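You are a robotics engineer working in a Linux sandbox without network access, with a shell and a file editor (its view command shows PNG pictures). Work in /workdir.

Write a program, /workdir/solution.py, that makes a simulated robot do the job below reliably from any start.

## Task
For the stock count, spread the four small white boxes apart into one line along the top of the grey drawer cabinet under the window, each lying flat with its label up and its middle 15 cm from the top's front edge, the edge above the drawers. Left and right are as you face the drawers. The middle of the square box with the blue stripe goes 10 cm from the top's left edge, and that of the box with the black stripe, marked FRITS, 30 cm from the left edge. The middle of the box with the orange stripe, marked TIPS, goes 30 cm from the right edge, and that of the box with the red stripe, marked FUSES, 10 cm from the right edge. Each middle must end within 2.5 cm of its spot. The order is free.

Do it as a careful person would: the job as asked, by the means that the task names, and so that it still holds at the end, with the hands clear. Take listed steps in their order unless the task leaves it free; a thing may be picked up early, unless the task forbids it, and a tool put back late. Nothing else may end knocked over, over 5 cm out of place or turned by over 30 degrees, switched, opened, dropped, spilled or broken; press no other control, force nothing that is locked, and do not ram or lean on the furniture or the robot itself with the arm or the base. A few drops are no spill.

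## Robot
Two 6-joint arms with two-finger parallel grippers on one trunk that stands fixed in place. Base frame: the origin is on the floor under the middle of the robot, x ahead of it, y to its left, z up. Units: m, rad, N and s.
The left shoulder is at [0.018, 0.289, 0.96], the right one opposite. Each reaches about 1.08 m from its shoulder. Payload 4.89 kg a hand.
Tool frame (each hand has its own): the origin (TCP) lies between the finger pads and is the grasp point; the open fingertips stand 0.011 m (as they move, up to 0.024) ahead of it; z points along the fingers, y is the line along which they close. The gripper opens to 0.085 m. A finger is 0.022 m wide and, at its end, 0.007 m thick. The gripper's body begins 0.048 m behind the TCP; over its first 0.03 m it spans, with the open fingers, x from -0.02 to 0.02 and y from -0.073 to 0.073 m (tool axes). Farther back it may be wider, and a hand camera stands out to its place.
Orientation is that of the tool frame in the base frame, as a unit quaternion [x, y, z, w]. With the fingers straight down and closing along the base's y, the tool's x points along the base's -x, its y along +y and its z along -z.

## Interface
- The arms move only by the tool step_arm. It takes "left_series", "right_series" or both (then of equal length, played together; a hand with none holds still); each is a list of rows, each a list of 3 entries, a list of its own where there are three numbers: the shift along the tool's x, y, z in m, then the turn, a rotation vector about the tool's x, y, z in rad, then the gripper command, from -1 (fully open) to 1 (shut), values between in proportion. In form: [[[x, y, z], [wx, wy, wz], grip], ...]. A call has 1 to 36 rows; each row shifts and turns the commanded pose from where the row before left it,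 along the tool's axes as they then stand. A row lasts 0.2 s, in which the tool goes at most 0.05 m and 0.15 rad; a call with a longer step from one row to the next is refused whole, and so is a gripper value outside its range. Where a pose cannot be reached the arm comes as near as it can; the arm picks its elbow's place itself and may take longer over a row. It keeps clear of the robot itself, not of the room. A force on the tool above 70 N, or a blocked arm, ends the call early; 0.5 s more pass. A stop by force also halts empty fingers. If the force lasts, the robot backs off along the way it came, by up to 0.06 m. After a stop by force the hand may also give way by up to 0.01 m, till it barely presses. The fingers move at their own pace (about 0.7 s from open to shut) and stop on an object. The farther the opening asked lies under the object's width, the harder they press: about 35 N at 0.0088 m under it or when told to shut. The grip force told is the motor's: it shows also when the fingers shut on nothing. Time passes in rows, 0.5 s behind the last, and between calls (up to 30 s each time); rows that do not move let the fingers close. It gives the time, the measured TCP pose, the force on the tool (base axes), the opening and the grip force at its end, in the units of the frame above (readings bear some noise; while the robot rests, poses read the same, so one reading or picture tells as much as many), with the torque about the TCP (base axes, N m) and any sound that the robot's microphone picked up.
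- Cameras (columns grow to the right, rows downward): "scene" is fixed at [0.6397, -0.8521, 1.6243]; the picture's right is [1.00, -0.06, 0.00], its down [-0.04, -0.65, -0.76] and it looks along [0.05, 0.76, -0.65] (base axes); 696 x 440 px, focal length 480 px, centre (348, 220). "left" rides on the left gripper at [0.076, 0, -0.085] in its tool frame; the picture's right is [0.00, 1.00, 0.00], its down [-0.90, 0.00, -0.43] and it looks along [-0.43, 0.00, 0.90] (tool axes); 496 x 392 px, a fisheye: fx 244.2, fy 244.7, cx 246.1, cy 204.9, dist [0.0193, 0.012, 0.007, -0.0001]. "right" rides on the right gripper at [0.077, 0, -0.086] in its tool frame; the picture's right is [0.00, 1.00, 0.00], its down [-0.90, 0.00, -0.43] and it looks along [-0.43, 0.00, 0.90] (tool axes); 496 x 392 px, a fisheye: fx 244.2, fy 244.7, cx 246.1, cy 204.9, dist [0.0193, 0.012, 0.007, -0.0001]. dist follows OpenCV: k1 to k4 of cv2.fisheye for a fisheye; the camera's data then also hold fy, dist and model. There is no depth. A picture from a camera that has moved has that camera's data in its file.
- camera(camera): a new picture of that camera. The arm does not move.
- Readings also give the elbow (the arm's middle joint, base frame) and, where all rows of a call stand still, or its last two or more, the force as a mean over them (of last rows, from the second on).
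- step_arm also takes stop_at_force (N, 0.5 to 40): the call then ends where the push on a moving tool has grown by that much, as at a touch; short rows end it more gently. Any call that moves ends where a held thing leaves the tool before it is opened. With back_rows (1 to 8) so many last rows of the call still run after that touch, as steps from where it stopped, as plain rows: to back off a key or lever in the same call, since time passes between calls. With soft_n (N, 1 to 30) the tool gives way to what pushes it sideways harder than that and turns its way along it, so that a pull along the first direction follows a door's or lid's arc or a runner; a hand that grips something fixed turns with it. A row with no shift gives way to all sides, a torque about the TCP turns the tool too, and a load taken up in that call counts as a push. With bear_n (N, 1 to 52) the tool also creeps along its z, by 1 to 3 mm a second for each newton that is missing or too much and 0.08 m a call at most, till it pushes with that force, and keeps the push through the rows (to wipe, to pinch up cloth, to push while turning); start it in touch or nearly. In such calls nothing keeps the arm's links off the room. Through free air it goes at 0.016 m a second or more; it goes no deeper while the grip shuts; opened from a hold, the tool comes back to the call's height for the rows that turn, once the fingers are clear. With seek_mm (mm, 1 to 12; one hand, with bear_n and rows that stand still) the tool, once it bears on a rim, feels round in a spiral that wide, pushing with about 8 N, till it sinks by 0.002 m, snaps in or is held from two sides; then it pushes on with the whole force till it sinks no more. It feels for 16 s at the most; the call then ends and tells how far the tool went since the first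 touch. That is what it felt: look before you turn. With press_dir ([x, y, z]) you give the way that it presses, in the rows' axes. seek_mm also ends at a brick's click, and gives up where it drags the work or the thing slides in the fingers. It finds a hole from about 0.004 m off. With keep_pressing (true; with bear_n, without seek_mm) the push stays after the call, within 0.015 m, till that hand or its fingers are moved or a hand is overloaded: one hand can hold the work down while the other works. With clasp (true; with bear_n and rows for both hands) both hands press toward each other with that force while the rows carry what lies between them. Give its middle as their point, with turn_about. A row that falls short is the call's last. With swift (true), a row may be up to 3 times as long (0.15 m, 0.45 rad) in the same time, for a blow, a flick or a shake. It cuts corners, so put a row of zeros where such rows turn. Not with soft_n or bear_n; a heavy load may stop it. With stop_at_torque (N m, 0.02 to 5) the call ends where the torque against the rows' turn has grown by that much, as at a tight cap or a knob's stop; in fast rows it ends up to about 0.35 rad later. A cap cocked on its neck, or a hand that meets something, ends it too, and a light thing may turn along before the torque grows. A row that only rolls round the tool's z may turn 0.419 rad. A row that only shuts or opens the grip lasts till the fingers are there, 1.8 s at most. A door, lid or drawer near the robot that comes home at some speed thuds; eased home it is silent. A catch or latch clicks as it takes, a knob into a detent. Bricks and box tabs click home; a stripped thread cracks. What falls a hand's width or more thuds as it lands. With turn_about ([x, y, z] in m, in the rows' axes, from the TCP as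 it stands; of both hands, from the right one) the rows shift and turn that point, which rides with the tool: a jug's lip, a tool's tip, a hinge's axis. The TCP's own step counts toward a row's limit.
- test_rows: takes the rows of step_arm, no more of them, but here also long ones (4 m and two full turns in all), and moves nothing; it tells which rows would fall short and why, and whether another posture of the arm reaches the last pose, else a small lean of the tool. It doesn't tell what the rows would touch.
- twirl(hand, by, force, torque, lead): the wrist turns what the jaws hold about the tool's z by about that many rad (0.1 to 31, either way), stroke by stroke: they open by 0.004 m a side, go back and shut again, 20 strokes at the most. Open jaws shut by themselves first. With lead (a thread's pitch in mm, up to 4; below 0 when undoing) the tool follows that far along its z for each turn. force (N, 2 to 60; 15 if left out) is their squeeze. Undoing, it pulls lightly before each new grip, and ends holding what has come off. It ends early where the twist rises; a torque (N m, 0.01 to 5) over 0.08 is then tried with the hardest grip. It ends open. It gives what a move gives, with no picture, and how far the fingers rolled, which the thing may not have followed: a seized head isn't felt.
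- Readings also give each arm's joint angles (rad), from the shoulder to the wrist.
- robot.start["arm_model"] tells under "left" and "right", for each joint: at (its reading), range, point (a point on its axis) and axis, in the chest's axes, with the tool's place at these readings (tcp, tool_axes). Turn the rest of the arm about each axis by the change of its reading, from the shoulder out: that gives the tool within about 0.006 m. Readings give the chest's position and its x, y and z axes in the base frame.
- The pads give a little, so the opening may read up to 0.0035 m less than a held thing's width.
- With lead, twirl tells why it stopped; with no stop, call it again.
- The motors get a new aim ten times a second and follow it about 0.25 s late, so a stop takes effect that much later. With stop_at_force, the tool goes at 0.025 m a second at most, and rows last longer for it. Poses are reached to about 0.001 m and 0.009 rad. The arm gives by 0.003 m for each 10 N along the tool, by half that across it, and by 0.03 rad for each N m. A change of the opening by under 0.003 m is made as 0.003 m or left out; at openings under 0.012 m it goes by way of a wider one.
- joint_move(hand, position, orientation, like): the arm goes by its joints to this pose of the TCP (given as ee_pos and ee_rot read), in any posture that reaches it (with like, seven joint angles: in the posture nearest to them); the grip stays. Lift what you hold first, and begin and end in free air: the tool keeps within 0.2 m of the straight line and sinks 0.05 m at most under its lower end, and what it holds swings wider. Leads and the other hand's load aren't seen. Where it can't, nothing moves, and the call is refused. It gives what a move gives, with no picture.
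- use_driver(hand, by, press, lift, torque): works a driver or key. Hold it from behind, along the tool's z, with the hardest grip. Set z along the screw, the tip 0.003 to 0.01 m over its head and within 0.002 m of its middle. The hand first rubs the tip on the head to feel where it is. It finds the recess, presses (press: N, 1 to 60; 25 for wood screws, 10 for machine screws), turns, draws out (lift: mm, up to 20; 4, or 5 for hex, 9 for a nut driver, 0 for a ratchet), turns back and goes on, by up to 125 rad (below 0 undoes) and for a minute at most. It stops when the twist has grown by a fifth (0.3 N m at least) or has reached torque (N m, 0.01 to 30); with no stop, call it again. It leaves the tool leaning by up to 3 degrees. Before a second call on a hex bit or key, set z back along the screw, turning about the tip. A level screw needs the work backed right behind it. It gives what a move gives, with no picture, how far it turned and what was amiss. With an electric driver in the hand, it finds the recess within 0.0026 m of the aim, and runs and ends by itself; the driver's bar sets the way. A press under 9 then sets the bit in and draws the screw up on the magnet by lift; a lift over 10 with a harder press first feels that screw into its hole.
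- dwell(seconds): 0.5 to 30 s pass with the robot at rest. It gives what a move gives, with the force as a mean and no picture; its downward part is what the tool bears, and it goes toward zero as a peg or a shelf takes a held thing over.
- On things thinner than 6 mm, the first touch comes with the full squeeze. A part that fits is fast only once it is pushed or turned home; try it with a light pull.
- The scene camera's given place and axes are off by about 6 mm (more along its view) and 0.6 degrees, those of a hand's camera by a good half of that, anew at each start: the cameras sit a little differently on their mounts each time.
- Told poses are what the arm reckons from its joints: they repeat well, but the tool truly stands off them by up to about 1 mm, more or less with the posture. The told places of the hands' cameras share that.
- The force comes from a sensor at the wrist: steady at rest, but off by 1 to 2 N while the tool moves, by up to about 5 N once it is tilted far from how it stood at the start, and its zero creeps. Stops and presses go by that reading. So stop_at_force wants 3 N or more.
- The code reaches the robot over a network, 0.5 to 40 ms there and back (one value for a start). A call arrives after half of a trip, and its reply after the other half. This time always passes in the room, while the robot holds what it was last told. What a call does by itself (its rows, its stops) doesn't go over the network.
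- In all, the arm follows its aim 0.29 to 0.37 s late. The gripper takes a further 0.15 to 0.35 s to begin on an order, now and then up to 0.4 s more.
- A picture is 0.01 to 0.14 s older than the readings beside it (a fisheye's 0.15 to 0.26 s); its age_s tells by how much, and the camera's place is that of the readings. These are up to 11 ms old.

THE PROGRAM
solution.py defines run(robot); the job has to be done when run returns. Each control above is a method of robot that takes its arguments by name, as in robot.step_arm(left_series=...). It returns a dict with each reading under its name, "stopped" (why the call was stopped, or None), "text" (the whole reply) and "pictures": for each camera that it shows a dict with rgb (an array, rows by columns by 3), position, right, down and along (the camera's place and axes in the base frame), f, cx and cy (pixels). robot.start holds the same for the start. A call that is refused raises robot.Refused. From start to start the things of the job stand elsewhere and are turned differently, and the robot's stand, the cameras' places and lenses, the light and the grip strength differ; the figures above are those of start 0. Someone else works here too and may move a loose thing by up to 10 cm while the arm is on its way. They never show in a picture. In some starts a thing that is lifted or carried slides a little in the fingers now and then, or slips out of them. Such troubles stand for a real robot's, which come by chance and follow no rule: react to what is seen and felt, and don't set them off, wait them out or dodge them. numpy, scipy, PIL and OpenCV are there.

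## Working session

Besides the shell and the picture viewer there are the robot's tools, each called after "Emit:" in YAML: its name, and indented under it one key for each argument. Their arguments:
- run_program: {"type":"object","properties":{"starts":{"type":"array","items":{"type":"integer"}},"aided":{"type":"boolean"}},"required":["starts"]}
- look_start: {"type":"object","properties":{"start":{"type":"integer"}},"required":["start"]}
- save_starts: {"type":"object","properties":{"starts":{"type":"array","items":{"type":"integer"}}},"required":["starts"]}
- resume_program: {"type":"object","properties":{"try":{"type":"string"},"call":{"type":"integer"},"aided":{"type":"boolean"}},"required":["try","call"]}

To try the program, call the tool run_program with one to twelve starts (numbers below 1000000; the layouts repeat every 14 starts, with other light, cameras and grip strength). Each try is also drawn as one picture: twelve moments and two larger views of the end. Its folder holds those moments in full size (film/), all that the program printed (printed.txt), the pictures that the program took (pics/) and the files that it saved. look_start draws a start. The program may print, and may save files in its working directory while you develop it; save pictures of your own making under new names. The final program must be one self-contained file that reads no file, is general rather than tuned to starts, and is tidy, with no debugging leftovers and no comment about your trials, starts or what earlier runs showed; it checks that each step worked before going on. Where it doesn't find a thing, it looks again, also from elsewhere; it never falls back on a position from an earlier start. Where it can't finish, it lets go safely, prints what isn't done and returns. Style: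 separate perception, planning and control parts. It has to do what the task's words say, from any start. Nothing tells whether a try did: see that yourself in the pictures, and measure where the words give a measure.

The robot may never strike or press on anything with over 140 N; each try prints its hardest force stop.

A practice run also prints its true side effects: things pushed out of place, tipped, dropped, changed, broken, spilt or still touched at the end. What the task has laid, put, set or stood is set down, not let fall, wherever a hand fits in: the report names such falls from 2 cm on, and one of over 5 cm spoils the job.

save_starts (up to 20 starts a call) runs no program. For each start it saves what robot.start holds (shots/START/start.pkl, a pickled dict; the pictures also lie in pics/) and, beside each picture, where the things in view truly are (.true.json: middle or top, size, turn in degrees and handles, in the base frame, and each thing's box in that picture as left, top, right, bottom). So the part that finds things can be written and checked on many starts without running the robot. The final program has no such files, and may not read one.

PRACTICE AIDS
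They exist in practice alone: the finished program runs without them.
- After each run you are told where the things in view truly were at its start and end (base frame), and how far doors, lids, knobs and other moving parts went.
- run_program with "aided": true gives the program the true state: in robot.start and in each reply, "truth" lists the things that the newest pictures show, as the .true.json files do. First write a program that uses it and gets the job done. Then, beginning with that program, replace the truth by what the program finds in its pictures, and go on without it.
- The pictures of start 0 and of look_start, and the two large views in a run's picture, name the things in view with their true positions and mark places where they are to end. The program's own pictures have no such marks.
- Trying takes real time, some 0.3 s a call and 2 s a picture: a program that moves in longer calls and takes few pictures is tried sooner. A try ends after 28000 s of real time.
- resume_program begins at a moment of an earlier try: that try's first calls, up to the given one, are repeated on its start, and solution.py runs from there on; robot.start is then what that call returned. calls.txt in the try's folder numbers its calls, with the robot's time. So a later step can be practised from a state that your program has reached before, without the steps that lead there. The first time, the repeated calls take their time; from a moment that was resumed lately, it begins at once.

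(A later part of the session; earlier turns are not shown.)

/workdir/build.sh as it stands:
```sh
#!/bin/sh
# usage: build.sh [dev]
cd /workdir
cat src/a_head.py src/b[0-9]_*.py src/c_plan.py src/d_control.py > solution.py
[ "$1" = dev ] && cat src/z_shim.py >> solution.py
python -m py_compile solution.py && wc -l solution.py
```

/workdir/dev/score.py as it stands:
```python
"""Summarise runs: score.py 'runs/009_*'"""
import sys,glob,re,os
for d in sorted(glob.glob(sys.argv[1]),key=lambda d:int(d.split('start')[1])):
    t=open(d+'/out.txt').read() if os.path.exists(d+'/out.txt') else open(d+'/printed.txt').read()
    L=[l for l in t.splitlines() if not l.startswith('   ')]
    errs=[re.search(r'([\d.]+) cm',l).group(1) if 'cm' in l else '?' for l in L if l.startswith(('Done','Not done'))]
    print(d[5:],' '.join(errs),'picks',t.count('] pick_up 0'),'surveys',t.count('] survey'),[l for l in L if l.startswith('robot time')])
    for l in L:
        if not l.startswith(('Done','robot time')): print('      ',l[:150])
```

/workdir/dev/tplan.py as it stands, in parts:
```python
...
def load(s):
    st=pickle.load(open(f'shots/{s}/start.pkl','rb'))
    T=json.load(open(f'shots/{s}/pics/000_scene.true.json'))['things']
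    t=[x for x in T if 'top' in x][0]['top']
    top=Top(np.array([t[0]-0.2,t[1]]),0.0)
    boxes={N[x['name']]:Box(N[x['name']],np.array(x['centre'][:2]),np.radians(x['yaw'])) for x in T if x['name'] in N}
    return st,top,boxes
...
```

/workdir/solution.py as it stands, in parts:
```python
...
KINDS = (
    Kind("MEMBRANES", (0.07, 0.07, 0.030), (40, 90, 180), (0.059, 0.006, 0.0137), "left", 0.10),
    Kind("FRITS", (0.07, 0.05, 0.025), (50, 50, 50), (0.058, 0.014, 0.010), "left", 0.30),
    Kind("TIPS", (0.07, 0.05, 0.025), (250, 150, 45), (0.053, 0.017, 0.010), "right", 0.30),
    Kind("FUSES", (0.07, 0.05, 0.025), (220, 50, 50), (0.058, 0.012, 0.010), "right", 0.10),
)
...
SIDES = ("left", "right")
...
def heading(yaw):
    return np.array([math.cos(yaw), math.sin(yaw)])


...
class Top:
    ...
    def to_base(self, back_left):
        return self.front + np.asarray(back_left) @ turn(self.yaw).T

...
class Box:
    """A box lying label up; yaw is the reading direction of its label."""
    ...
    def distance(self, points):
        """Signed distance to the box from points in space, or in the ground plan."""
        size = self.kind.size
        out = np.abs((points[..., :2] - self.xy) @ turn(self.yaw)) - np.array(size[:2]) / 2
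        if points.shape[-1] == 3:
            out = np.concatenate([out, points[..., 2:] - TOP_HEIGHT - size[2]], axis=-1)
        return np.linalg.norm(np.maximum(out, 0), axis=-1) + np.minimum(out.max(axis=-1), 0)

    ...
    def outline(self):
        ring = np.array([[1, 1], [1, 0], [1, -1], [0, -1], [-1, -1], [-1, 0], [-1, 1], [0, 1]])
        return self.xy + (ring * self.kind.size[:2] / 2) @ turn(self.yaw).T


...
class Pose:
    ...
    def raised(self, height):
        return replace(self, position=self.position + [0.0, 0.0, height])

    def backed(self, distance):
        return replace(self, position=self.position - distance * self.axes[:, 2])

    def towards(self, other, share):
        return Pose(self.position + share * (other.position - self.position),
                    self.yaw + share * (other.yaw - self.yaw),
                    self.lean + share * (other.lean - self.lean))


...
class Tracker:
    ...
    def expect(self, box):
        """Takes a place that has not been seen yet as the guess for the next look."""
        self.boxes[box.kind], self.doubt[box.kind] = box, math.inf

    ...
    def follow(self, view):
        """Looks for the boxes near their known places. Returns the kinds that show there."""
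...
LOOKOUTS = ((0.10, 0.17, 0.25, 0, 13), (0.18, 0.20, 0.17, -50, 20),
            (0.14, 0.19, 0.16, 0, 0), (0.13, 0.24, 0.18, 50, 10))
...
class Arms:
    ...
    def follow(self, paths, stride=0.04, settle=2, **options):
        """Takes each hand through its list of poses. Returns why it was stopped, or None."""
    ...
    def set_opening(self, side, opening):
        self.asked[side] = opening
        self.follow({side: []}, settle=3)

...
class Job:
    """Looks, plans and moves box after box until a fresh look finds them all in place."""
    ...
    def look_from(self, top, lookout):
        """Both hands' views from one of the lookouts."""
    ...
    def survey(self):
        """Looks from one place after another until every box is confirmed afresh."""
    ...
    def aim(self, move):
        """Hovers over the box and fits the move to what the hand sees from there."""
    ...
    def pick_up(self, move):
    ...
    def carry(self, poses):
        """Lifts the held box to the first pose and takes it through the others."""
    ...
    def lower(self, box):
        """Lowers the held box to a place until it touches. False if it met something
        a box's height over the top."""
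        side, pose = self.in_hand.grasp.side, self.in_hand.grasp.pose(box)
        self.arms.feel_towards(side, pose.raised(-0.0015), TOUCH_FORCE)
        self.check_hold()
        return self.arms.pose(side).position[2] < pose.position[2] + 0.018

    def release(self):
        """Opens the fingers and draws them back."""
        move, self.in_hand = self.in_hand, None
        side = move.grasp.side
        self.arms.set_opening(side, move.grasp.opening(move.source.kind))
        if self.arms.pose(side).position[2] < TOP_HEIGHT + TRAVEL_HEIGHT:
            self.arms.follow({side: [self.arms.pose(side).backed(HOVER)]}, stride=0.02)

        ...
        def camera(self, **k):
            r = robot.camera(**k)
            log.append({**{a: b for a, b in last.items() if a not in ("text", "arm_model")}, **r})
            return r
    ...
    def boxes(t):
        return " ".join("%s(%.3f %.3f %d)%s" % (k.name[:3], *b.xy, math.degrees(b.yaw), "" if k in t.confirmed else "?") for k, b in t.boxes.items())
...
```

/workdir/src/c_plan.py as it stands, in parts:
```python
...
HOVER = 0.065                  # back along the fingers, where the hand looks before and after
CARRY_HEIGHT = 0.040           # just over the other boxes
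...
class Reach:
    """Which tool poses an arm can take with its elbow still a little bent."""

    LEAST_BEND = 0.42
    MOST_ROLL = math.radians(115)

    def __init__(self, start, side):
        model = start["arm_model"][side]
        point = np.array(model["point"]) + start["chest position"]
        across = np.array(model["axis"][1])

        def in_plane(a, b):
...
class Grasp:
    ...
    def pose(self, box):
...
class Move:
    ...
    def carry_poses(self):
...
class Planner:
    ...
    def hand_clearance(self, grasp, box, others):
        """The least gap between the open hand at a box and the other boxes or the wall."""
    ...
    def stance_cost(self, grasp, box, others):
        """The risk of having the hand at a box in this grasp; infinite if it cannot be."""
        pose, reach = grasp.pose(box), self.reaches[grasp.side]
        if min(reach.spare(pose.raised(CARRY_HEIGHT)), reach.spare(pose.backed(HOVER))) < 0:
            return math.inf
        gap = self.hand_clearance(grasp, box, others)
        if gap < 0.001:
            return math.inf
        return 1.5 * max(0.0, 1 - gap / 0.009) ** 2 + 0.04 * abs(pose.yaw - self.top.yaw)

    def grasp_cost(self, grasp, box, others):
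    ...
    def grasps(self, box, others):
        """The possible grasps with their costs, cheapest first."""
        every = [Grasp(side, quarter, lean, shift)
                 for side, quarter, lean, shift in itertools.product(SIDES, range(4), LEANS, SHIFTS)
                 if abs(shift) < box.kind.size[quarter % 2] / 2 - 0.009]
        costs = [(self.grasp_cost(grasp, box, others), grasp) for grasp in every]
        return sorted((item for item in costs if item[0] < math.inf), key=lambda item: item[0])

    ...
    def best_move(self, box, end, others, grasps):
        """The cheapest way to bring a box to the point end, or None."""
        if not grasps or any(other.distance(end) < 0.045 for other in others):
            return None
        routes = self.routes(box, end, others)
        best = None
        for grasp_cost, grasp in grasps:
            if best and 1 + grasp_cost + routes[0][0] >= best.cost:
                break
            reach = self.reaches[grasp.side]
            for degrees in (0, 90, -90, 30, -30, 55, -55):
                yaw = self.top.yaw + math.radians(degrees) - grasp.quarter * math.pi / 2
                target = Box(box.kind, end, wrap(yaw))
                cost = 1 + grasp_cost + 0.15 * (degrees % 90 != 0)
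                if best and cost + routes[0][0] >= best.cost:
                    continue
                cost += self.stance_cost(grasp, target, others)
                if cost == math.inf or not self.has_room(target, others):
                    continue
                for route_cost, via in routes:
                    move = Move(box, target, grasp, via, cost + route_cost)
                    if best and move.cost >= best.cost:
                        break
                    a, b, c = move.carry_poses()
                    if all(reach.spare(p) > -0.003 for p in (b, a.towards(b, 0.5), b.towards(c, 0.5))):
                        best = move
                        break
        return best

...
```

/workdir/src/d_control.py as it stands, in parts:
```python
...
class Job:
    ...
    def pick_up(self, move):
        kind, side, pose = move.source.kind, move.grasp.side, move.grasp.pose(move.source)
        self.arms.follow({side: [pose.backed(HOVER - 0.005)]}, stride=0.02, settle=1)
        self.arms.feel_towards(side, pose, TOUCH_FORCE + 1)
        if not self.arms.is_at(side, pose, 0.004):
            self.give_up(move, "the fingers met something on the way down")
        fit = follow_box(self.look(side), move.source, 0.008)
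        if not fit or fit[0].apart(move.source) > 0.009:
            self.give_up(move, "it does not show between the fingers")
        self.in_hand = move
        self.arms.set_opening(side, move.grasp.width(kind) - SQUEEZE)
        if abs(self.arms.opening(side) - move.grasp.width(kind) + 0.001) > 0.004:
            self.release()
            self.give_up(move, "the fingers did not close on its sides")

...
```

```bash
cd /workdir && python - <<'EOF'
s=open('src/c_plan.py').read()
s=s.replace('''        if min(reach.spare(pose.raised(CARRY_HEIGHT)), reach.spare(pose.backed(HOVER))) < 0:
            return math.inf
        gap = self.hand_clearance(grasp, box, others)
        if gap < 0.001:
            return math.inf
        return 1.5 * max(0.0, 1 - gap / 0.009) ** 2 + 0.04 * abs(pose.yaw - self.top.yaw)
''','''        spare = min(reach.spare(pose.raised(CARRY_HEIGHT)), reach.spare(pose.backed(HOVER)))
        if spare < 0:
            return math.inf
        gap = self.hand_clearance(grasp, box, others)
        if gap < 0.001:
            return math.inf
        return (1.5 * max(0.0, 1 - gap / 0.009) ** 2 + max(0.0, 1 - spare / 0.015)
                + 0.04 * abs(pose.yaw - self.top.yaw))
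''')
s=s.replace("LEAST_BEND = 0.42","LEAST_BEND = 0.2")
s=s.replace('''                    a, b, c = move.carry_poses()
                    if all(reach.spare(p) > -0.003 for p in (b, a.towards(b, 0.5), b.towards(c, 0.5))):
''','''                    a, b, c = move.carry_poses()
                    spare = min(reach.spare(p) for p in (a.towards(b, 0.5), b, b.towards(c, 0.5)))
                    if spare > min(0.011, reach.spare(a)):
''')
open('src/c_plan.py','w').write(s)
EOF
python -m dev.tplan3; python -m dev.tplan4 | grep -v 0.25; python -m dev.tplan2 | cut -d'|' -f2 | grep -v ' 0/'
cat > src/z_exp.py <<'EOF'


def _prelude(job):
    rng = np.random.default_rng(int(job.robot.start["pictures"]["scene"]["position"][0] * 1e4))
    tr, pl = job.tracker, job.planner
    def others(k): return [b for kk, b in tr.boxes.items() if kk != k]
    if SCENARIO == "far":
        for lookout in LOOKOUTS[1:]:
            job.look_from(tr.top, lookout)
            print("lookout", lookout, [(job.arms.pose(s).position.round(3), round(math.degrees(job.arms.pose(s).yaw))) for s in SIDES])
        k = KINDS[[0, 3][rng.integers(2)]]
        for x in np.arange(tr.top.front[0] + 0.37, 0.9, -0.005):
            m = pl.best_move(tr.boxes[k], np.array([x, tr.boxes[k].xy[1]]), others(k), pl.grasps(tr.boxes[k], others(k)))
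            if m:
                print("far", k.name, x)
                m = job.aim(m); job.pick_up(m); job.carry(m.carry_poses()); job.lower(m.target); job.release()
                return
    if SCENARIO == "lean":
        k, base = (KINDS[1], KINDS[2]) if rng.random() < 0.5 else (KINDS[2], KINDS[1])
        for kind, end in ((base, tr.top.to_base([0.14, 0.2 * (1 if base is KINDS[2] else -1)])), (k, tr.top.to_base([0.12, 0.0]))):
            m = pl.best_move(tr.boxes[kind], end, others(kind), pl.grasps(tr.boxes[kind], others(kind)))
            m = job.aim(m); job.pick_up(m); job.carry(m.carry_poses())
            if kind is base:
                job.lower(m.target); job.release(); tr.expect(m.target)
        b = tr.boxes[base]
        way = heading(rng.uniform(0.6, 2.5) * (-1 if base is KINDS[2] else 1))
        yaw = m.target.yaw + rng.choice([0, rng.uniform(-0.8, 0.8)])
        want = -rng.uniform(0.003, 0.018)
        for d in np.arange(0.12, 0, -0.001):
            t = Box(k, b.xy + d * way, yaw)
            if min(b.distance(t.outline()).min(), t.distance(b.outline()).min()) < want: break
        job.arms.follow({m.grasp.side: [m.grasp.pose(t).raised(CARRY_HEIGHT)]}, stride=0.02)
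        job.arms.set_opening(m.grasp.side, 0.085)
        job.release()
        r = job.robot.camera(camera=m.grasp.side)
        print("dropped", round(want, 3), [(x["name"], x["centre"], x["tilt"], x["yaw"]) for x in r["truth"] if x["name"][:4].upper() == k.name[:4]])

_bearings = Job.get_bearings
def _with_prelude(self):
    _bearings(self); self.survey(); _prelude(self)
Job.get_bearings = _with_prelude
EOF
./build.sh dev; (cat src/z_exp.py; echo 'SCENARIO = "far"') >> solution.py
```

```text
[23.188  0.     0.096] 70 True [0.001 0.005 0.005 0.007 0.008 0.008 0.009 0.009] 0.6 13.185714285714285
top [ 0.666 -0.05 ]
MEM -0.12  12 12 12 12 12 12 12 10 10
MEM -0.05  12 12 12 12 12 10  8  8  4
MEM 0.0  12 12 12 12 12 12  8  4  0
MEM 0.1  12 12 12 12 12 12 12 10  8
FRI -0.12  12 12 12 12 12 12 12 10  9
FRI -0.05  12 12 12 12 12 11  8  8  5
FRI 0.0  12 12 12 12 12 11 10  4  0
FRI 0.1  12 12 12 12 12 12 11 10  8
 1/10 bad, 7.6s [('MEM', array([ 1.024, -0.056]), -18)]
[23.188  0.     0.096] [247.171   0.026   0.853]
1233 solution.py
```

Emit:
run_program:
  starts: [2,3,19]
  aided: true

```text
start 2: the program crashed; ended at 35 s after 23 calls; force stops 0; side effects: none; picture: runs/010_start2/film.png
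truly, at the start (base frame, m): membrane box middle [0.915, -0.116, 0.945], turned 153.0 degrees; archive cabinet top top [0.866, -0.05, 0.93], turned -90.0 degrees; fuses box middle [0.918, 0.004, 0.942], turned -94.0 degrees; frits box middle [0.795, -0.098, 0.942], turned 108.0 degrees; tips box middle [0.826, -0.01, 0.942], turned 180.0 degrees; archive jul drawer middle [0.772, -0.247, 0.829], slid to 0.0 (shut 0.0, open 0.3)
truly, at the end (base frame, m): membrane box middle [0.915, -0.116, 0.945], turned 153.0 degrees; archive cabinet top top [0.866, -0.05, 0.93], turned -90.0 degrees; fuses box middle [0.918, 0.004, 0.942], turned -94.0 degrees; frits box middle [0.795, -0.098, 0.942], turned 108.0 degrees; tips box middle [0.826, -0.01, 0.942], turned 180.0 degrees; archive jul drawer middle [0.772, -0.247, 0.829], slid to 0.0 (shut 0.0, open 0.3); archive aug drawer middle [0.772, -0.247, 0.691], slid to 0.0 (shut 0.0, open 0.3); archive jan drawer middle [0.773, 0.147, 0.829], slid to 0.0 (shut 0.0, open 0.3); archive feb drawer middle [0.773, 0.147, 0.691], slid to 0.0 (shut 0.0, open 0.3); archive sep drawer middle [0.772, -0.247, 0.553], slid to 0.0 (shut 0.0, open 0.3)
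truly, parts that move: archive jul drawer slides from 0 (shut) to 300 (open) mm: 0 at the start, 0 to 0 on the way, 0 at the end; archive jan drawer slides from 0 (shut) to 300 (open) mm: 0 at the start, 0 to 0 on the way, 0 at the end; archive feb drawer slides from 0 (shut) to 300 (open) mm: 0 at the start, 0 to 0 on the way, 0 at the end; archive aug drawer slides from 0 (shut) to 300 (open) mm: 0 at the start, 0 to 0 on the way, 0 at the end; archive sep drawer slides from 0 (shut) to 300 (open) mm: 0 at the start, 0 to 0 on the way, 0 at the end
Traceback (most recent call last):
  File "solution.py", line 1230, in run
    _run(Spy())
    ~~~~^^^^^^^
  File "solution.py", line 1185, in run
    step()
    ~~~~^^
  File "solution.py", line 1149, in do
    self.get_bearings()
    ~~~~~~~~~~~~~~~~~^^
  File "solution.py", line 1211, in g
    r = f(self, *a)
  File "solution.py", line 1273, in _with_prelude
    _bearings(self); self.survey(); _prelude(self)
                                    ~~~~~~~~^^^^^^
  File "solution.py", line 1249, in _prelude
    m = job.aim(m); job.pick_up(m); job.carry(m.carry_poses()); job.lower(m.target); job.release()
                    ~~~~~~~~~~~^^^
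  File "solution.py", line 1211, in g
    r = f(self, *a)
  File "solution.py", line 1085, in pick_up
    self.give_up(move, "it does not show between the fingers")
    ~~~~~~~~~~~~^^^^^^^^^^^^^^^^^^^^^^^^^^^^^^^^^^^^^^^^^^^^^^
  File "solution.py", line 1075, in give_up
    raise Setback(f"{move.source.kind.name}: {reason}")
<run_path>.Setback: MEMBRANES: it does not show between the fingers

start 3: the program ran to its end; ended at 171 s after 99 calls; force stops 0; side effects: none; picture: runs/010_start3/film.png
truly, at the start (base frame, m): membrane box middle [0.912, -0.112, 0.945], turned -9.0 degrees; archive cabinet top top [0.866, -0.05, 0.93], turned -90.0 degrees; fuses box middle [0.929, -0.003, 0.942], turned 74.0 degrees; frits box middle [0.794, -0.09, 0.942], turned 180.0 degrees; tips box middle [0.794, -0.01, 0.942], turned 180.0 degrees; archive jul drawer middle [0.772, -0.247, 0.829], slid to 0.0 (shut 0.0, open 0.3)
truly, at the end (base frame, m): membrane box middle [0.812, 0.25, 0.945], turned 0.0 degrees; archive cabinet top top [0.866, -0.05, 0.93], turned -90.0 degrees; fuses box middle [1.032, -0.003, 0.942], turned 60.0 degrees; frits box middle [0.809, 0.051, 0.942], turned 180.0 degrees; tips box middle [0.808, -0.149, 0.942], turned 179.0 degrees
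truly, parts that move: archive jul drawer slides from 0 (shut) to 300 (open) mm: 0 at the start, 0 to 0 on the way, 0 at the end; archive jan drawer slides from 0 (shut) to 300 (open) mm: 0 at the start, 0 to 0 on the way, 0 at the end; archive feb drawer slides from 0 (shut) to 300 (open) mm: 0 at the start, 0 to 0 on the way, 0 at the end; archive aug drawer slides from 0 (shut) to 300 (open) mm: 0 at the start, 0 to 0 on the way, 0 at the end; archive mar drawer slides from 0 (shut) to 300 (open) mm: 0 at the start, 0 to 0 on the way, 0 at the end; archive sep drawer slides from 0 (shut) to 300 (open) mm: 0 at the start, 0 to 0 on the way, 0 at the end

start 19: the program ran to its end; ended at 208 s after 120 calls; force stops 0; side effects: none; picture: runs/010_start19/film.png
truly, at the start (base frame, m): membrane box middle [0.929, -0.086, 0.945], turned -23.0 degrees; archive cabinet top top [0.866, -0.05, 0.93], turned -90.0 degrees; fuses box middle [0.906, 0.0, 0.942], turned 180.0 degrees; frits box middle [0.791, -0.09, 0.942], turned 180.0 degrees; tips box middle [0.81, -0.01, 0.942], turned 166.0 degrees; archive jan drawer middle [0.773, 0.147, 0.829], slid to 0.0 (shut 0.0, open 0.3)
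truly, at the end (base frame, m): membrane box middle [0.807, 0.25, 0.945], turned -90.0 degrees; archive cabinet top top [0.866, -0.05, 0.93], turned -90.0 degrees; fuses box middle [0.809, -0.348, 0.942], turned 179.0 degrees; frits box middle [0.808, 0.052, 0.942], turned -180.0 degrees; tips box middle [0.808, -0.148, 0.942], turned -180.0 degrees
truly, parts that move: archive jan drawer slides from 0 (shut) to 300 (open) mm: 0 at the start, 0 to 0 on the way, 0 at the end; archive jul drawer slides from 0 (shut) to 300 (open) mm: 0 at the start, 0 to 0 on the way, 0 at the end; archive aug drawer slides from 0 (shut) to 300 (open) mm: 0 at the start, 0 to 0 on the way, 0 at the end; archive feb drawer slides from 0 (shut) to 300 (open) mm: 0 at the start, 0 to 0 on the way, 0 at the end; archive mar drawer slides from 0 (shut) to 300 (open) mm: 0 at the start, 0 to 0 on the way, 0 at the end; archive sep drawer slides from 0 (shut) to 300 (open) mm: 0 at the start, 0 to 0 on the way, 0 at the end
```

```bash
cd /workdir && for s in 2 3 19; do echo "== $s"; grep -v 'stop\] .*changed\|carry_out\|lower (np.True' runs/010_start$s/out.txt | cut -c1-170 | sed 's/np.float64//; s/array//g' | head -24; done
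```

```text
== 2
   [5] survey FUS(0.916 0.001 -95) MEM(0.912 -0.117 153) TIP(0.827 -0.014 179) FRI(0.796 -0.101 107)
lookout (0.18, 0.2, 0.17, -50, 20) [(([0.847, 0.147, 1.1  ]), -50), (([ 0.847, -0.253,  1.1  ]), 50)]
lookout (0.14, 0.19, 0.16, 0, 0) [(([0.808, 0.138, 1.091]), 0), (([ 0.808, -0.242,  1.09 ]), 0)]
lookout (0.13, 0.24, 0.18, 50, 10) [(([0.797, 0.188, 1.11 ]), 50), (([ 0.797, -0.292,  1.11 ]), -50)]
far MEMBRANES 1.0370000000000004
   [12] aim ('MEMBRANES', 'right', 3, 40, 0.0, (2.09), ([-0.4, -3.1]), ([ 1.037, -0.117]))
   [13] pick_up raised
   [13] get_bearings raised
== 3
   [5] survey MEM(0.914 -0.111 -9) FUS(0.930 -0.003 73) FRI(0.794 -0.090 179) TIP(0.795 -0.010 179)
lookout (0.18, 0.2, 0.17, -50, 20) [(([0.851, 0.152, 1.1  ]), -50), (([ 0.848, -0.249,  1.101]), 50)]
lookout (0.14, 0.19, 0.16, 0, 0) [(([0.81 , 0.142, 1.09 ]), 0), (([ 0.807, -0.239,  1.09 ]), 0)]
lookout (0.13, 0.24, 0.18, 50, 10) [(([0.801, 0.192, 1.11 ]), 50), (([ 0.797, -0.287,  1.111]), -50)]
far FUSES 1.0335000000000003
   [12] aim ('FUSES', 'left', 3, 40, -0.015, (3.14), ([ 0.9, -0.2]), ([ 1.034, -0.003]))
   [13] pick_up 0.07
   [13] get_bearings (([ 0.6685, -0.0475]), -0.4, 'MEM(0.915 -0.112 -9) FUS(0.931 -0.003 73) FRI(0.796 -0.089 178) TIP(0.797 -0.010 179)')
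   [16] survey MEM(0.914 -0.111 -9) FUS(1.034 -0.003 58) FRI(0.794 -0.090 179) TIP(0.797 -0.010 179)
   [17] aim ('TIPS', 'left', 2, 20, 0.0, (0.82), ([0., 0.]), ([0.909, 0.031]))
   [18] pick_up 0.0491
   [20] aim ('FRITS', 'left', 2, 12, 0.0, (0.79), ([1.7, 0.8]), ([0.811, 0.052]))
   [21] pick_up 0.0491
   [23] aim ('TIPS', 'left', 2, 27, 0.0, (1.73), ([0.2, 0.2]), ([ 0.81 , -0.148]))
   [24] pick_up 0.0491
   [26] aim ('MEMBRANES', 'left', 0, 33, -0.015, (1.55), ([ 1.2, -0.9]), ([0.813, 0.251]))
   [27] pick_up 0.0687
   [31] survey MEM(0.813 0.252 0) FUS(1.034 -0.003 58) FRI(0.811 0.051 -179) TIP(0.811 -0.148 179)
   [32] aim raised
FUSES: the planned move no longer fits; looking again.
   [35] survey MEM(0.813 0.252 0) FUS(1.035 -0.003 58) FRI(0.811 0.051 -179) TIP(0.811 -0.148 179)
Done: MEMBRANES lies 0.1 cm from its spot.
Done: FRITS lies 0.1 cm from its spot.
Done: TIPS lies 0.1 cm from its spot.
== 19
   [5] survey MEM(0.929 -0.084 -22) FUS(0.907 -0.001 -179) FRI(0.792 -0.091 179) TIP(0.811 -0.011 165)
lookout (0.18, 0.2, 0.17, -50, 20) [(([0.847, 0.152, 1.1  ]), -50), (([ 0.847, -0.249,  1.1  ]), 50)]
lookout (0.14, 0.19, 0.16, 0, 0) [(([0.806, 0.142, 1.09 ]), 0), (([ 0.807, -0.239,  1.09 ]), 0)]
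lookout (0.13, 0.24, 0.18, 50, 10) [(([0.796, 0.19 , 1.11 ]), 50), (([ 0.797, -0.29 ,  1.11 ]), -50)]
far MEMBRANES 1.0365000000000002
   [12] aim ('MEMBRANES', 'right', 1, 40, -0.015, (2.31), ([ 0.2, -5.4]), ([ 1.037, -0.084]))
   [13] pick_up 0.0684
   [13] get_bearings (([ 0.6665, -0.0495]), 0.11, 'MEM(0.930 -0.090 -23) FUS(0.907 -0.005 179) FRI(0.792 -0.094 -179) TIP(0.811 -0.014 166)')
   [16] survey MEM(1.040 -0.080 -88) FUS(0.907 -0.001 -179) FRI(0.792 -0.091 -179) TIP(0.811 -0.011 165)
   [17] aim ('FUSES', 'right', 2, 20, 0.0, (0.97), ([-0. , -1.5]), ([ 0.809, -0.349]))
   [18] pick_up 0.0501
   [20] aim ('FRITS', 'right', 2, 12, 0.0, (0.79), ([-0.6, -0.6]), ([ 0.907, -0.129]))
   [21] pick_up 0.0488
   [23] aim ('TIPS', 'right', 2, 12, 0.0, (0.8), ([ 0.2, -1. ]), ([ 0.809, -0.149]))
   [24] pick_up 0.0488
   [26] aim ('FRITS', 'right', 2, 12, 0.0, (0.84), ([-1. , -0.2]), ([0.808, 0.051]))
   [27] pick_up 0.0488
   [29] aim ('MEMBRANES', 'right', 1, 40, -0.022, (2.84), ([-2.7, -4.4]), ([0.808, 0.251]))
   [30] pick_up 0.0684
   [stop] 161.3 stopped in row 11 (right hand): the held thing left the tool; the commanded pose is now th
MEMBRANES: it slipped out of the fingers; looking again.
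   [33] survey FUS(0.809 -0.350 179) FRI(0.809 0.051 -179) TIP(0.809 -0.149 -179) MEM(0.938 0.038 -89)
   [34] aim ('MEMBRANES', 'left', 1, 27, 0.0, (1.08), ([ 1.9, -2.1]), ([0.808, 0.251]))
   [35] pick_up 0.0684
```

```bash
cd /workdir && python -m dev.show 010_start2 12:MEM:0.912:-0.120:153 13:MEM:0.912:-0.120:153 && cp dev/a.png dev/b.png && python -m dev.show 010_start19 29:MEM:1.037:-0.084:-88 30:MEM:1.037:-0.084:-88 && python -c "
import cv2,numpy as np
cv2.imwrite('dev/a.png',np.vstack([cv2.imread('dev/b.png'),cv2.imread('dev/a.png')]))"; python - <<'EOF'
import pickle
for s,i in ((2,12),(19,29)):
    log=pickle.load(open(f'/workdir/runs/010_start{s}/log.pkl','rb'))
    print([(t['centre'],t['yaw']) for t in log[i]['truth'] if t['name'].startswith('memb')])
EOF
```

```text
['12', 'MEM', '0.912', '-0.120', '153'] 0.02 [ 0.912  -0.1198] 152.1 sup 0.58 in 1.00 like 0.85 rival -0.03
['12', 'MEM', '0.912', '-0.120', '153'] 0.008 [ 0.912  -0.1198] 152.2 sup 0.58 in 1.00 like 0.85 rival -0.03
['13', 'MEM', '0.912', '-0.120', '153'] 0.02 [ 0.9041 -0.1262] 150.8 sup 0.51 in 0.76 like 0.62 rival -0.19
['13', 'MEM', '0.912', '-0.120', '153'] 0.008 [ 0.904  -0.1264] 150.7 sup 0.51 in 0.76 like 0.62 rival -0.19
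['29', 'MEM', '1.037', '-0.084', '-88'] 0.02 [ 1.0372 -0.0844] -89.7 sup 0.58 in 1.00 like 0.83 rival 0.47
['29', 'MEM', '1.037', '-0.084', '-88'] 0.008 [ 1.0372 -0.0842] -89.4 sup 0.58 in 1.00 like 0.83 rival 0.47
['30', 'MEM', '1.037', '-0.084', '-88'] 0.02 [ 1.0314 -0.0828] -90.6 sup 0.53 in 0.85 like 0.54 rival 0.20
['30', 'MEM', '1.037', '-0.084', '-88'] 0.008 [ 1.0316 -0.0828] -90.7 sup 0.53 in 0.85 like 0.54 rival 0.21
[([0.915, -0.116, 0.945], 153.0)]
[([1.039, -0.083, 0.945], -90.0)]
```

View /workdir/dev/a.png

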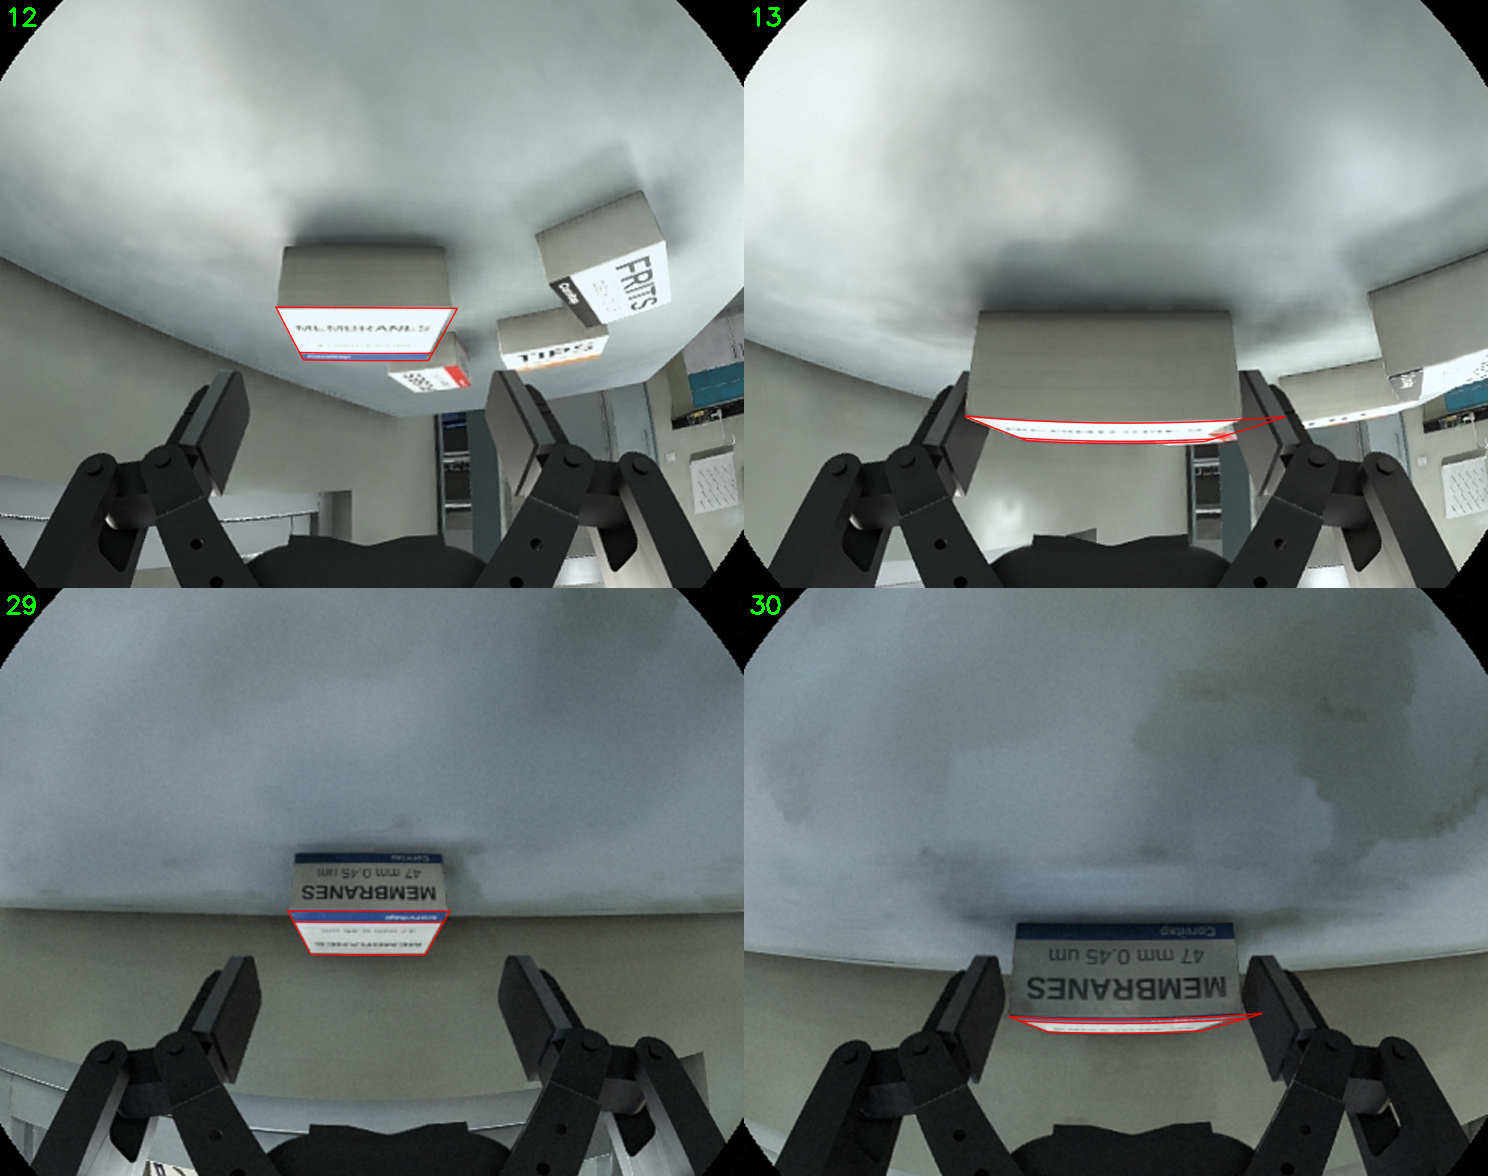

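```bash
cd /workdir && sed -i 's/fit\[0\].apart(move.source) > 0.009/fit[0].apart(move.source) > 0.016/' src/d_control.py && python - <<'EOF'
s=open('src/z_exp.py').read()
s=s.replace("""    _bearings(self); self.survey(); _prelude(self)""","""    _bearings(self)
    for _ in range(4):
        try:
            self.survey(); _prelude(self); break
        except Setback as e:
            print("prelude", e)""")
open('src/z_exp.py','w').write(s)
EOF
./build.sh dev; (cat src/z_exp.py; echo 'SCENARIO = "lean"') >> solution.py
```

```text
1233 solution.py
```

Emit:
run_program:
  starts: [21,22,23,24,25,26]
  aided: true

```text
start 21: the program ran to its end; ended at 195 s after 106 calls; force stops 0; side effects: none; picture: runs/011_start21/film.png
truly, at the start (base frame, m): membrane box middle [0.885, -0.045, 0.945], turned -157.0 degrees; archive cabinet top top [0.816, 0.0, 0.93], turned -90.0 degrees; fuses box middle [0.871, 0.063, 0.942], turned 180.0 degrees; frits box middle [0.756, -0.046, 0.942], turned 117.0 degrees; tips box middle [0.771, 0.052, 0.942], turned -139.0 degrees; archive jul drawer middle [0.722, -0.197, 0.829], slid to 0.0 (shut 0.0, open 0.3)
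truly, at the end (base frame, m): membrane box middle [0.759, 0.3, 0.945], turned -90.0 degrees; archive cabinet top top [0.816, 0.0, 0.93], turned -90.0 degrees; fuses box middle [0.759, -0.3, 0.942], turned 180.0 degrees; frits box middle [0.76, 0.101, 0.942], turned 180.0 degrees; tips box middle [0.758, -0.1, 0.942], turned -180.0 degrees
truly, parts that move: archive jul drawer slides from 0 (shut) to 300 (open) mm: 0 at the start, 0 to 0 on the way, 0 at the end; archive jan drawer slides from 0 (shut) to 300 (open) mm: 0 at the start, 0 to 0 on the way, 0 at the end; archive aug drawer slides from 0 (shut) to 300 (open) mm: 0 at the start, 0 to 0 on the way, 0 at the end; archive feb drawer slides from 0 (shut) to 300 (open) mm: 0 at the start, 0 to 0 on the way, 0 at the end; archive sep drawer slides from 0 (shut) to 300 (open) mm: 0 at the start, 0 to 0 on the way, 0 at the end; archive mar drawer slides from 0 (shut) to 300 (open) mm: 0 at the start, 0 to 0 on the way, 0 at the end

start 22: the program ran to its end; ended at 202 s after 112 calls; force stops 0; side effects: none; picture: runs/011_start22/film.png
truly, at the start (base frame, m): membrane box middle [0.862, -0.064, 0.945], turned 7.0 degrees; archive cabinet top top [0.816, 0.0, 0.93], turned -90.0 degrees; fuses box middle [0.891, 0.037, 0.942], turned 118.0 degrees; frits box middle [0.756, -0.04, 0.942], turned 180.0 degrees; tips box middle [0.756, 0.04, 0.942], turned 180.0 degrees; archive jul drawer middle [0.722, -0.197, 0.829], slid to 0.0 (shut 0.0, open 0.3); archive jan drawer middle [0.723, 0.197, 0.829], slid to 0.0 (shut 0.0, open 0.3)
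truly, at the end (base frame, m): membrane box middle [0.759, 0.301, 0.945], turned -1.0 degrees; archive cabinet top top [0.816, 0.0, 0.93], turned -90.0 degrees; fuses box middle [0.759, -0.298, 0.942], turned 90.0 degrees; frits box middle [0.773, 0.101, 0.942], turned 93.0 degrees; tips box middle [0.759, -0.1, 0.942], turned -179.0 degrees
truly, parts that move: archive jul drawer slides from 0 (shut) to 300 (open) mm: 0 at the start, 0 to 0 on the way, 0 at the end; archive jan drawer slides from 0 (shut) to 300 (open) mm: 0 at the start, 0 to 0 on the way, 0 at the end; archive feb drawer slides from 0 (shut) to 300 (open) mm: 0 at the start, 0 to 0 on the way, 0 at the end; archive aug drawer slides from 0 (shut) to 300 (open) mm: 0 at the start, 0 to 0 on the way, 0 at the end; archive mar drawer slides from 0 (shut) to 300 (open) mm: 0 at the start, 0 to 0 on the way, 0 at the end; archive sep drawer slides from 0 (shut) to 300 (open) mm: 0 at the start, 0 to 0 on the way, 0 at the end

start 23: the program ran to its end; ended at 307 s after 165 calls; force stops 0; side effects: none; picture: runs/011_start23/film.png
truly, at the start (base frame, m): membrane box middle [0.871, -0.05, 0.945], turned 180.0 degrees; archive cabinet top top [0.816, 0.0, 0.93], turned -90.0 degrees; fuses box middle [0.871, 0.05, 0.942], turned 180.0 degrees; frits box middle [0.765, -0.048, 0.942], turned -82.0 degrees; tips box middle [0.756, 0.04, 0.942], turned 180.0 degrees
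truly, at the end (base frame, m): membrane box middle [0.761, 0.297, 0.945], turned 179.0 degrees; archive cabinet top top [0.816, 0.0, 0.93], turned -90.0 degrees; fuses box middle [0.759, -0.301, 0.942], turned -180.0 degrees; frits box middle [0.759, 0.098, 0.942], turned -90.0 degrees; tips box middle [0.76, -0.103, 0.942], turned -90.0 degrees
truly, parts that move: archive jan drawer slides from 0 (shut) to 300 (open) mm: 0 at the start, 0 to 0 on the way, 0 at the end; archive jul drawer slides from 0 (shut) to 300 (open) mm: 0 at the start, 0 to 0 on the way, 0 at the end; archive feb drawer slides from 0 (shut) to 300 (open) mm: 0 at the start, 0 to 0 on the way, 0 at the end; archive aug drawer slides from 0 (shut) to 300 (open) mm: 0 at the start, 0 to 0 on the way, 0 at the end; archive mar drawer slides from 0 (shut) to 300 (open) mm: 0 at the start, 0 to 0 on the way, 0 at the end; archive sep drawer slides from 0 (shut) to 300 (open) mm: 0 at the start, 0 to 0 on the way, 0 at the end

start 24: the program ran to its end; ended at 183 s after 102 calls; force stops 0; side effects: none; picture: runs/011_start24/film.png
truly, at the start (base frame, m): membrane box middle [0.877, -0.113, 0.945], turned -129.0 degrees; archive cabinet top top [0.816, -0.05, 0.93], turned -90.0 degrees; fuses box middle [0.844, 0.01, 0.942], turned 150.0 degrees; frits box middle [0.738, -0.09, 0.942], turned -180.0 degrees; tips box middle [0.738, -0.01, 0.942], turned -180.0 degrees; archive jan drawer middle [0.722, 0.147, 0.829], slid to 0.0 (shut 0.0, open 0.3)
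truly, at the end (base frame, m): membrane box middle [0.757, 0.251, 0.945], turned -90.0 degrees; archive cabinet top top [0.816, -0.05, 0.93], turned -90.0 degrees; fuses box middle [0.759, -0.349, 0.942], turned 180.0 degrees; frits box middle [0.779, 0.051, 0.942], turned 90.0 degrees; tips box middle [0.76, -0.149, 0.942], turned 180.0 degrees
truly, parts that move: archive jan drawer slides from 0 (shut) to 300 (open) mm: 0 at the start, 0 to 0 on the way, 0 at the end; archive jul drawer slides from 0 (shut) to 300 (open) mm: 0 at the start, 0 to 0 on the way, 0 at the end; archive feb drawer slides from 0 (shut) to 300 (open) mm: 0 at the start, 0 to 0 on the way, 0 at the end; archive aug drawer slides from 0 (shut) to 300 (open) mm: 0 at the start, 0 to 0 on the way, 0 at the end; archive mar drawer slides from 0 (shut) to 300 (open) mm: 0 at the start, 0 to 0 on the way, 0 at the end; archive sep drawer slides from 0 (shut) to 300 (open) mm: 0 at the start, 0 to 0 on the way, 0 at the end

start 25: the program ran to its end; ended at 192 s after 103 calls; force stops 0; side effects: none; picture: runs/011_start25/film.png
truly, at the start (base frame, m): membrane box middle [0.878, -0.043, 0.945], turned -14.0 degrees; archive cabinet top top [0.816, 0.0, 0.93], turned -90.0 degrees; fuses box middle [0.871, 0.068, 0.942], turned 180.0 degrees; frits box middle [0.756, -0.022, 0.942], turned 180.0 degrees; tips box middle [0.756, 0.058, 0.942], turned 180.0 degrees; archive jul drawer middle [0.722, -0.197, 0.829], slid to 0.0 (shut 0.0, open 0.3); archive jan drawer middle [0.723, 0.197, 0.829], slid to 0.0 (shut 0.0, open 0.3)
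truly, at the end (base frame, m): membrane box middle [0.76, 0.3, 0.945], turned 0.0 degrees; archive cabinet top top [0.816, 0.0, 0.93], turned -90.0 degrees; fuses box middle [0.758, -0.301, 0.942], turned -180.0 degrees; frits box middle [0.758, 0.1, 0.942], turned 180.0 degrees; tips box middle [0.758, -0.101, 0.942], turned -180.0 degrees
truly, parts that move: archive jul drawer slides from 0 (shut) to 300 (open) mm: 0 at the start, 0 to 0 on the way, 0 at the end; archive jan drawer slides from 0 (shut) to 300 (open) mm: 0 at the start, 0 to 0 on the way, 0 at the end; archive aug drawer slides from 0 (shut) to 300 (open) mm: 0 at the start, 0 to 0 on the way, 0 at the end; archive feb drawer slides from 0 (shut) to 300 (open) mm: 0 at the start, 0 to 0 on the way, 0 at the end; archive sep drawer slides from 0 (shut) to 300 (open) mm: 0 at the start, 0 to 0 on the way, 0 at the end; archive mar drawer slides from 0 (shut) to 300 (open) mm: 0 at the start, 0 to 0 on the way, 0 at the end

start 26: the program ran to its end; ended at 511 s after 286 calls; force stops 0; side effects: none; picture: runs/011_start26/film.png
truly, at the start (base frame, m): membrane box middle [0.87, -0.056, 0.945], turned -89.0 degrees; archive cabinet top top [0.816, 0.0, 0.93], turned -90.0 degrees; fuses box middle [0.872, 0.043, 0.942], turned -25.0 degrees; frits box middle [0.739, -0.04, 0.942], turned 180.0 degrees; tips box middle [0.739, 0.04, 0.942], turned 180.0 degrees; archive jan drawer middle [0.723, 0.197, 0.829], slid to 0.0 (shut 0.0, open 0.3); archive jul drawer middle [0.722, -0.197, 0.829], slid to 0.0 (shut 0.0, open 0.3)
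truly, at the end (base frame, m): membrane box middle [0.76, 0.299, 0.945], turned -90.0 degrees; archive cabinet top top [0.816, 0.0, 0.93], turned -90.0 degrees; fuses box middle [0.762, -0.302, 0.942], turned 0.0 degrees; frits box middle [0.773, 0.099, 0.942], turned 89.0 degrees; tips box middle [0.758, -0.101, 0.942], turned -90.0 degrees
truly, parts that move: archive jan drawer slides from 0 (shut) to 300 (open) mm: 0 at the start, 0 to 0 on the way, 0 at the end; archive jul drawer slides from 0 (shut) to 300 (open) mm: 0 at the start, 0 to 0 on the way, 0 at the end; archive feb drawer slides from 0 (shut) to 300 (open) mm: 0 at the start, 0 to 0 on the way, 0 at the end; archive aug drawer slides from 0 (shut) to 300 (open) mm: 0 at the start, 0 to 0 on the way, 0 at the end; archive mar drawer slides from 0 (shut) to 300 (open) mm: 0 at the start, 0 to 0 on the way, 0 at the end; archive sep drawer slides from 0 (shut) to 300 (open) mm: 0 at the start, 0 to 0 on the way, 0 at the end
```

```bash
cd /workdir && ls && cat build.sh && python dev/score.py 'runs/011_*' && wc -l src/*
```

```text
__pycache__
build.sh
dev
pics
runs
shots
solution.py
src
start0
#!/bin/sh
# usage: build.sh [dev]
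cd /workdir
cat src/a_head.py src/b[0-9]_*.py src/c_plan.py src/d_control.py > solution.py
[ "$1" = dev ] && cat src/z_shim.py >> solution.py
python -m py_compile solution.py && wc -l solution.py
011_start21 0.2 0.1 0.1 0.1 picks 6 surveys 4 ['robot time 195.4 cpu 13.5 pictures 34']
       dropped -0.016 [('tips box', [0.757, -0.119, 0.942], 0, 179.0)]
       TIPS: it does not show between the fingers; looking again.
011_start22 0.1 0.4 0.1 0.1 picks 6 surveys 5 ['robot time 201.6 cpu 16.1 pictures 38']
       prelude TIPS: it does not show between the fingers
       dropped -0.011 [('frits box', [0.766, 0.152, 0.955], 36, 177.0)]
       FRITS: it does not show where it was; looking again.
011_start23 0.3 0.2 0.2 0.1 picks 6 surveys 6 ['robot time 307.2 cpu 46.8 pictures 63']
       dropped -0.01 [('frits box', [0.791, 0.149, 0.954], 35, 0.0)]
       TIPS: the fingers met something on the way down; looking again.
       FRITS: the fingers did not close on its sides; looking again.
       TIPS: the fingers met something on the way down; looking again.
011_start24 0.2 0.9 0.1 0.0 picks 6 surveys 3 ['robot time 183.1 cpu 13.0 pictures 33']
       dropped -0.015 [('frits box', [0.743, 0.107, 0.955], 39, 180.0)]
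011_start25 0.1 0.1 0.1 0.0 picks 6 surveys 4 ['robot time 192.2 cpu 13.5 pictures 33']
       prelude FRITS: it does not show where it was
       dropped -0.009 [('tips box', [0.741, -0.108, 0.942], 0, 180.0)]
011_start26 0.2 0.3 0.2 0.3 picks 6 surveys 12 ['robot time 511.2 cpu 90.8 pictures 127']
       dropped -0.013 [('frits box', [0.78, 0.153, 0.955], 36, 180.0)]
       FRITS: the fingers did not close on its sides; looking again.
       FRITS: it does not show where it was; looking again.
       FRITS: it does not show where it was; looking again.
       FRITS: the fingers did not close on its sides; looking again.
       FRITS: it does not show where it was; looking again.
       FRITS: it does not show where it was; looking again.
       FRITS: it does not show where it was; looking again.
       TIPS: the fingers met something on the way down; looking again.
       MEMBRANES: it does not show where it was; looking again.
  164 src/a_head.py
  174 src/b1_view.py
   77 src/b2_box.py
  101 src/b3_label.py
   87 src/b4_track.py
  252 src/c_plan.py
  333 src/d_control.py
   46 src/z_exp.py
   45 src/z_shim.py
 1279 total
```

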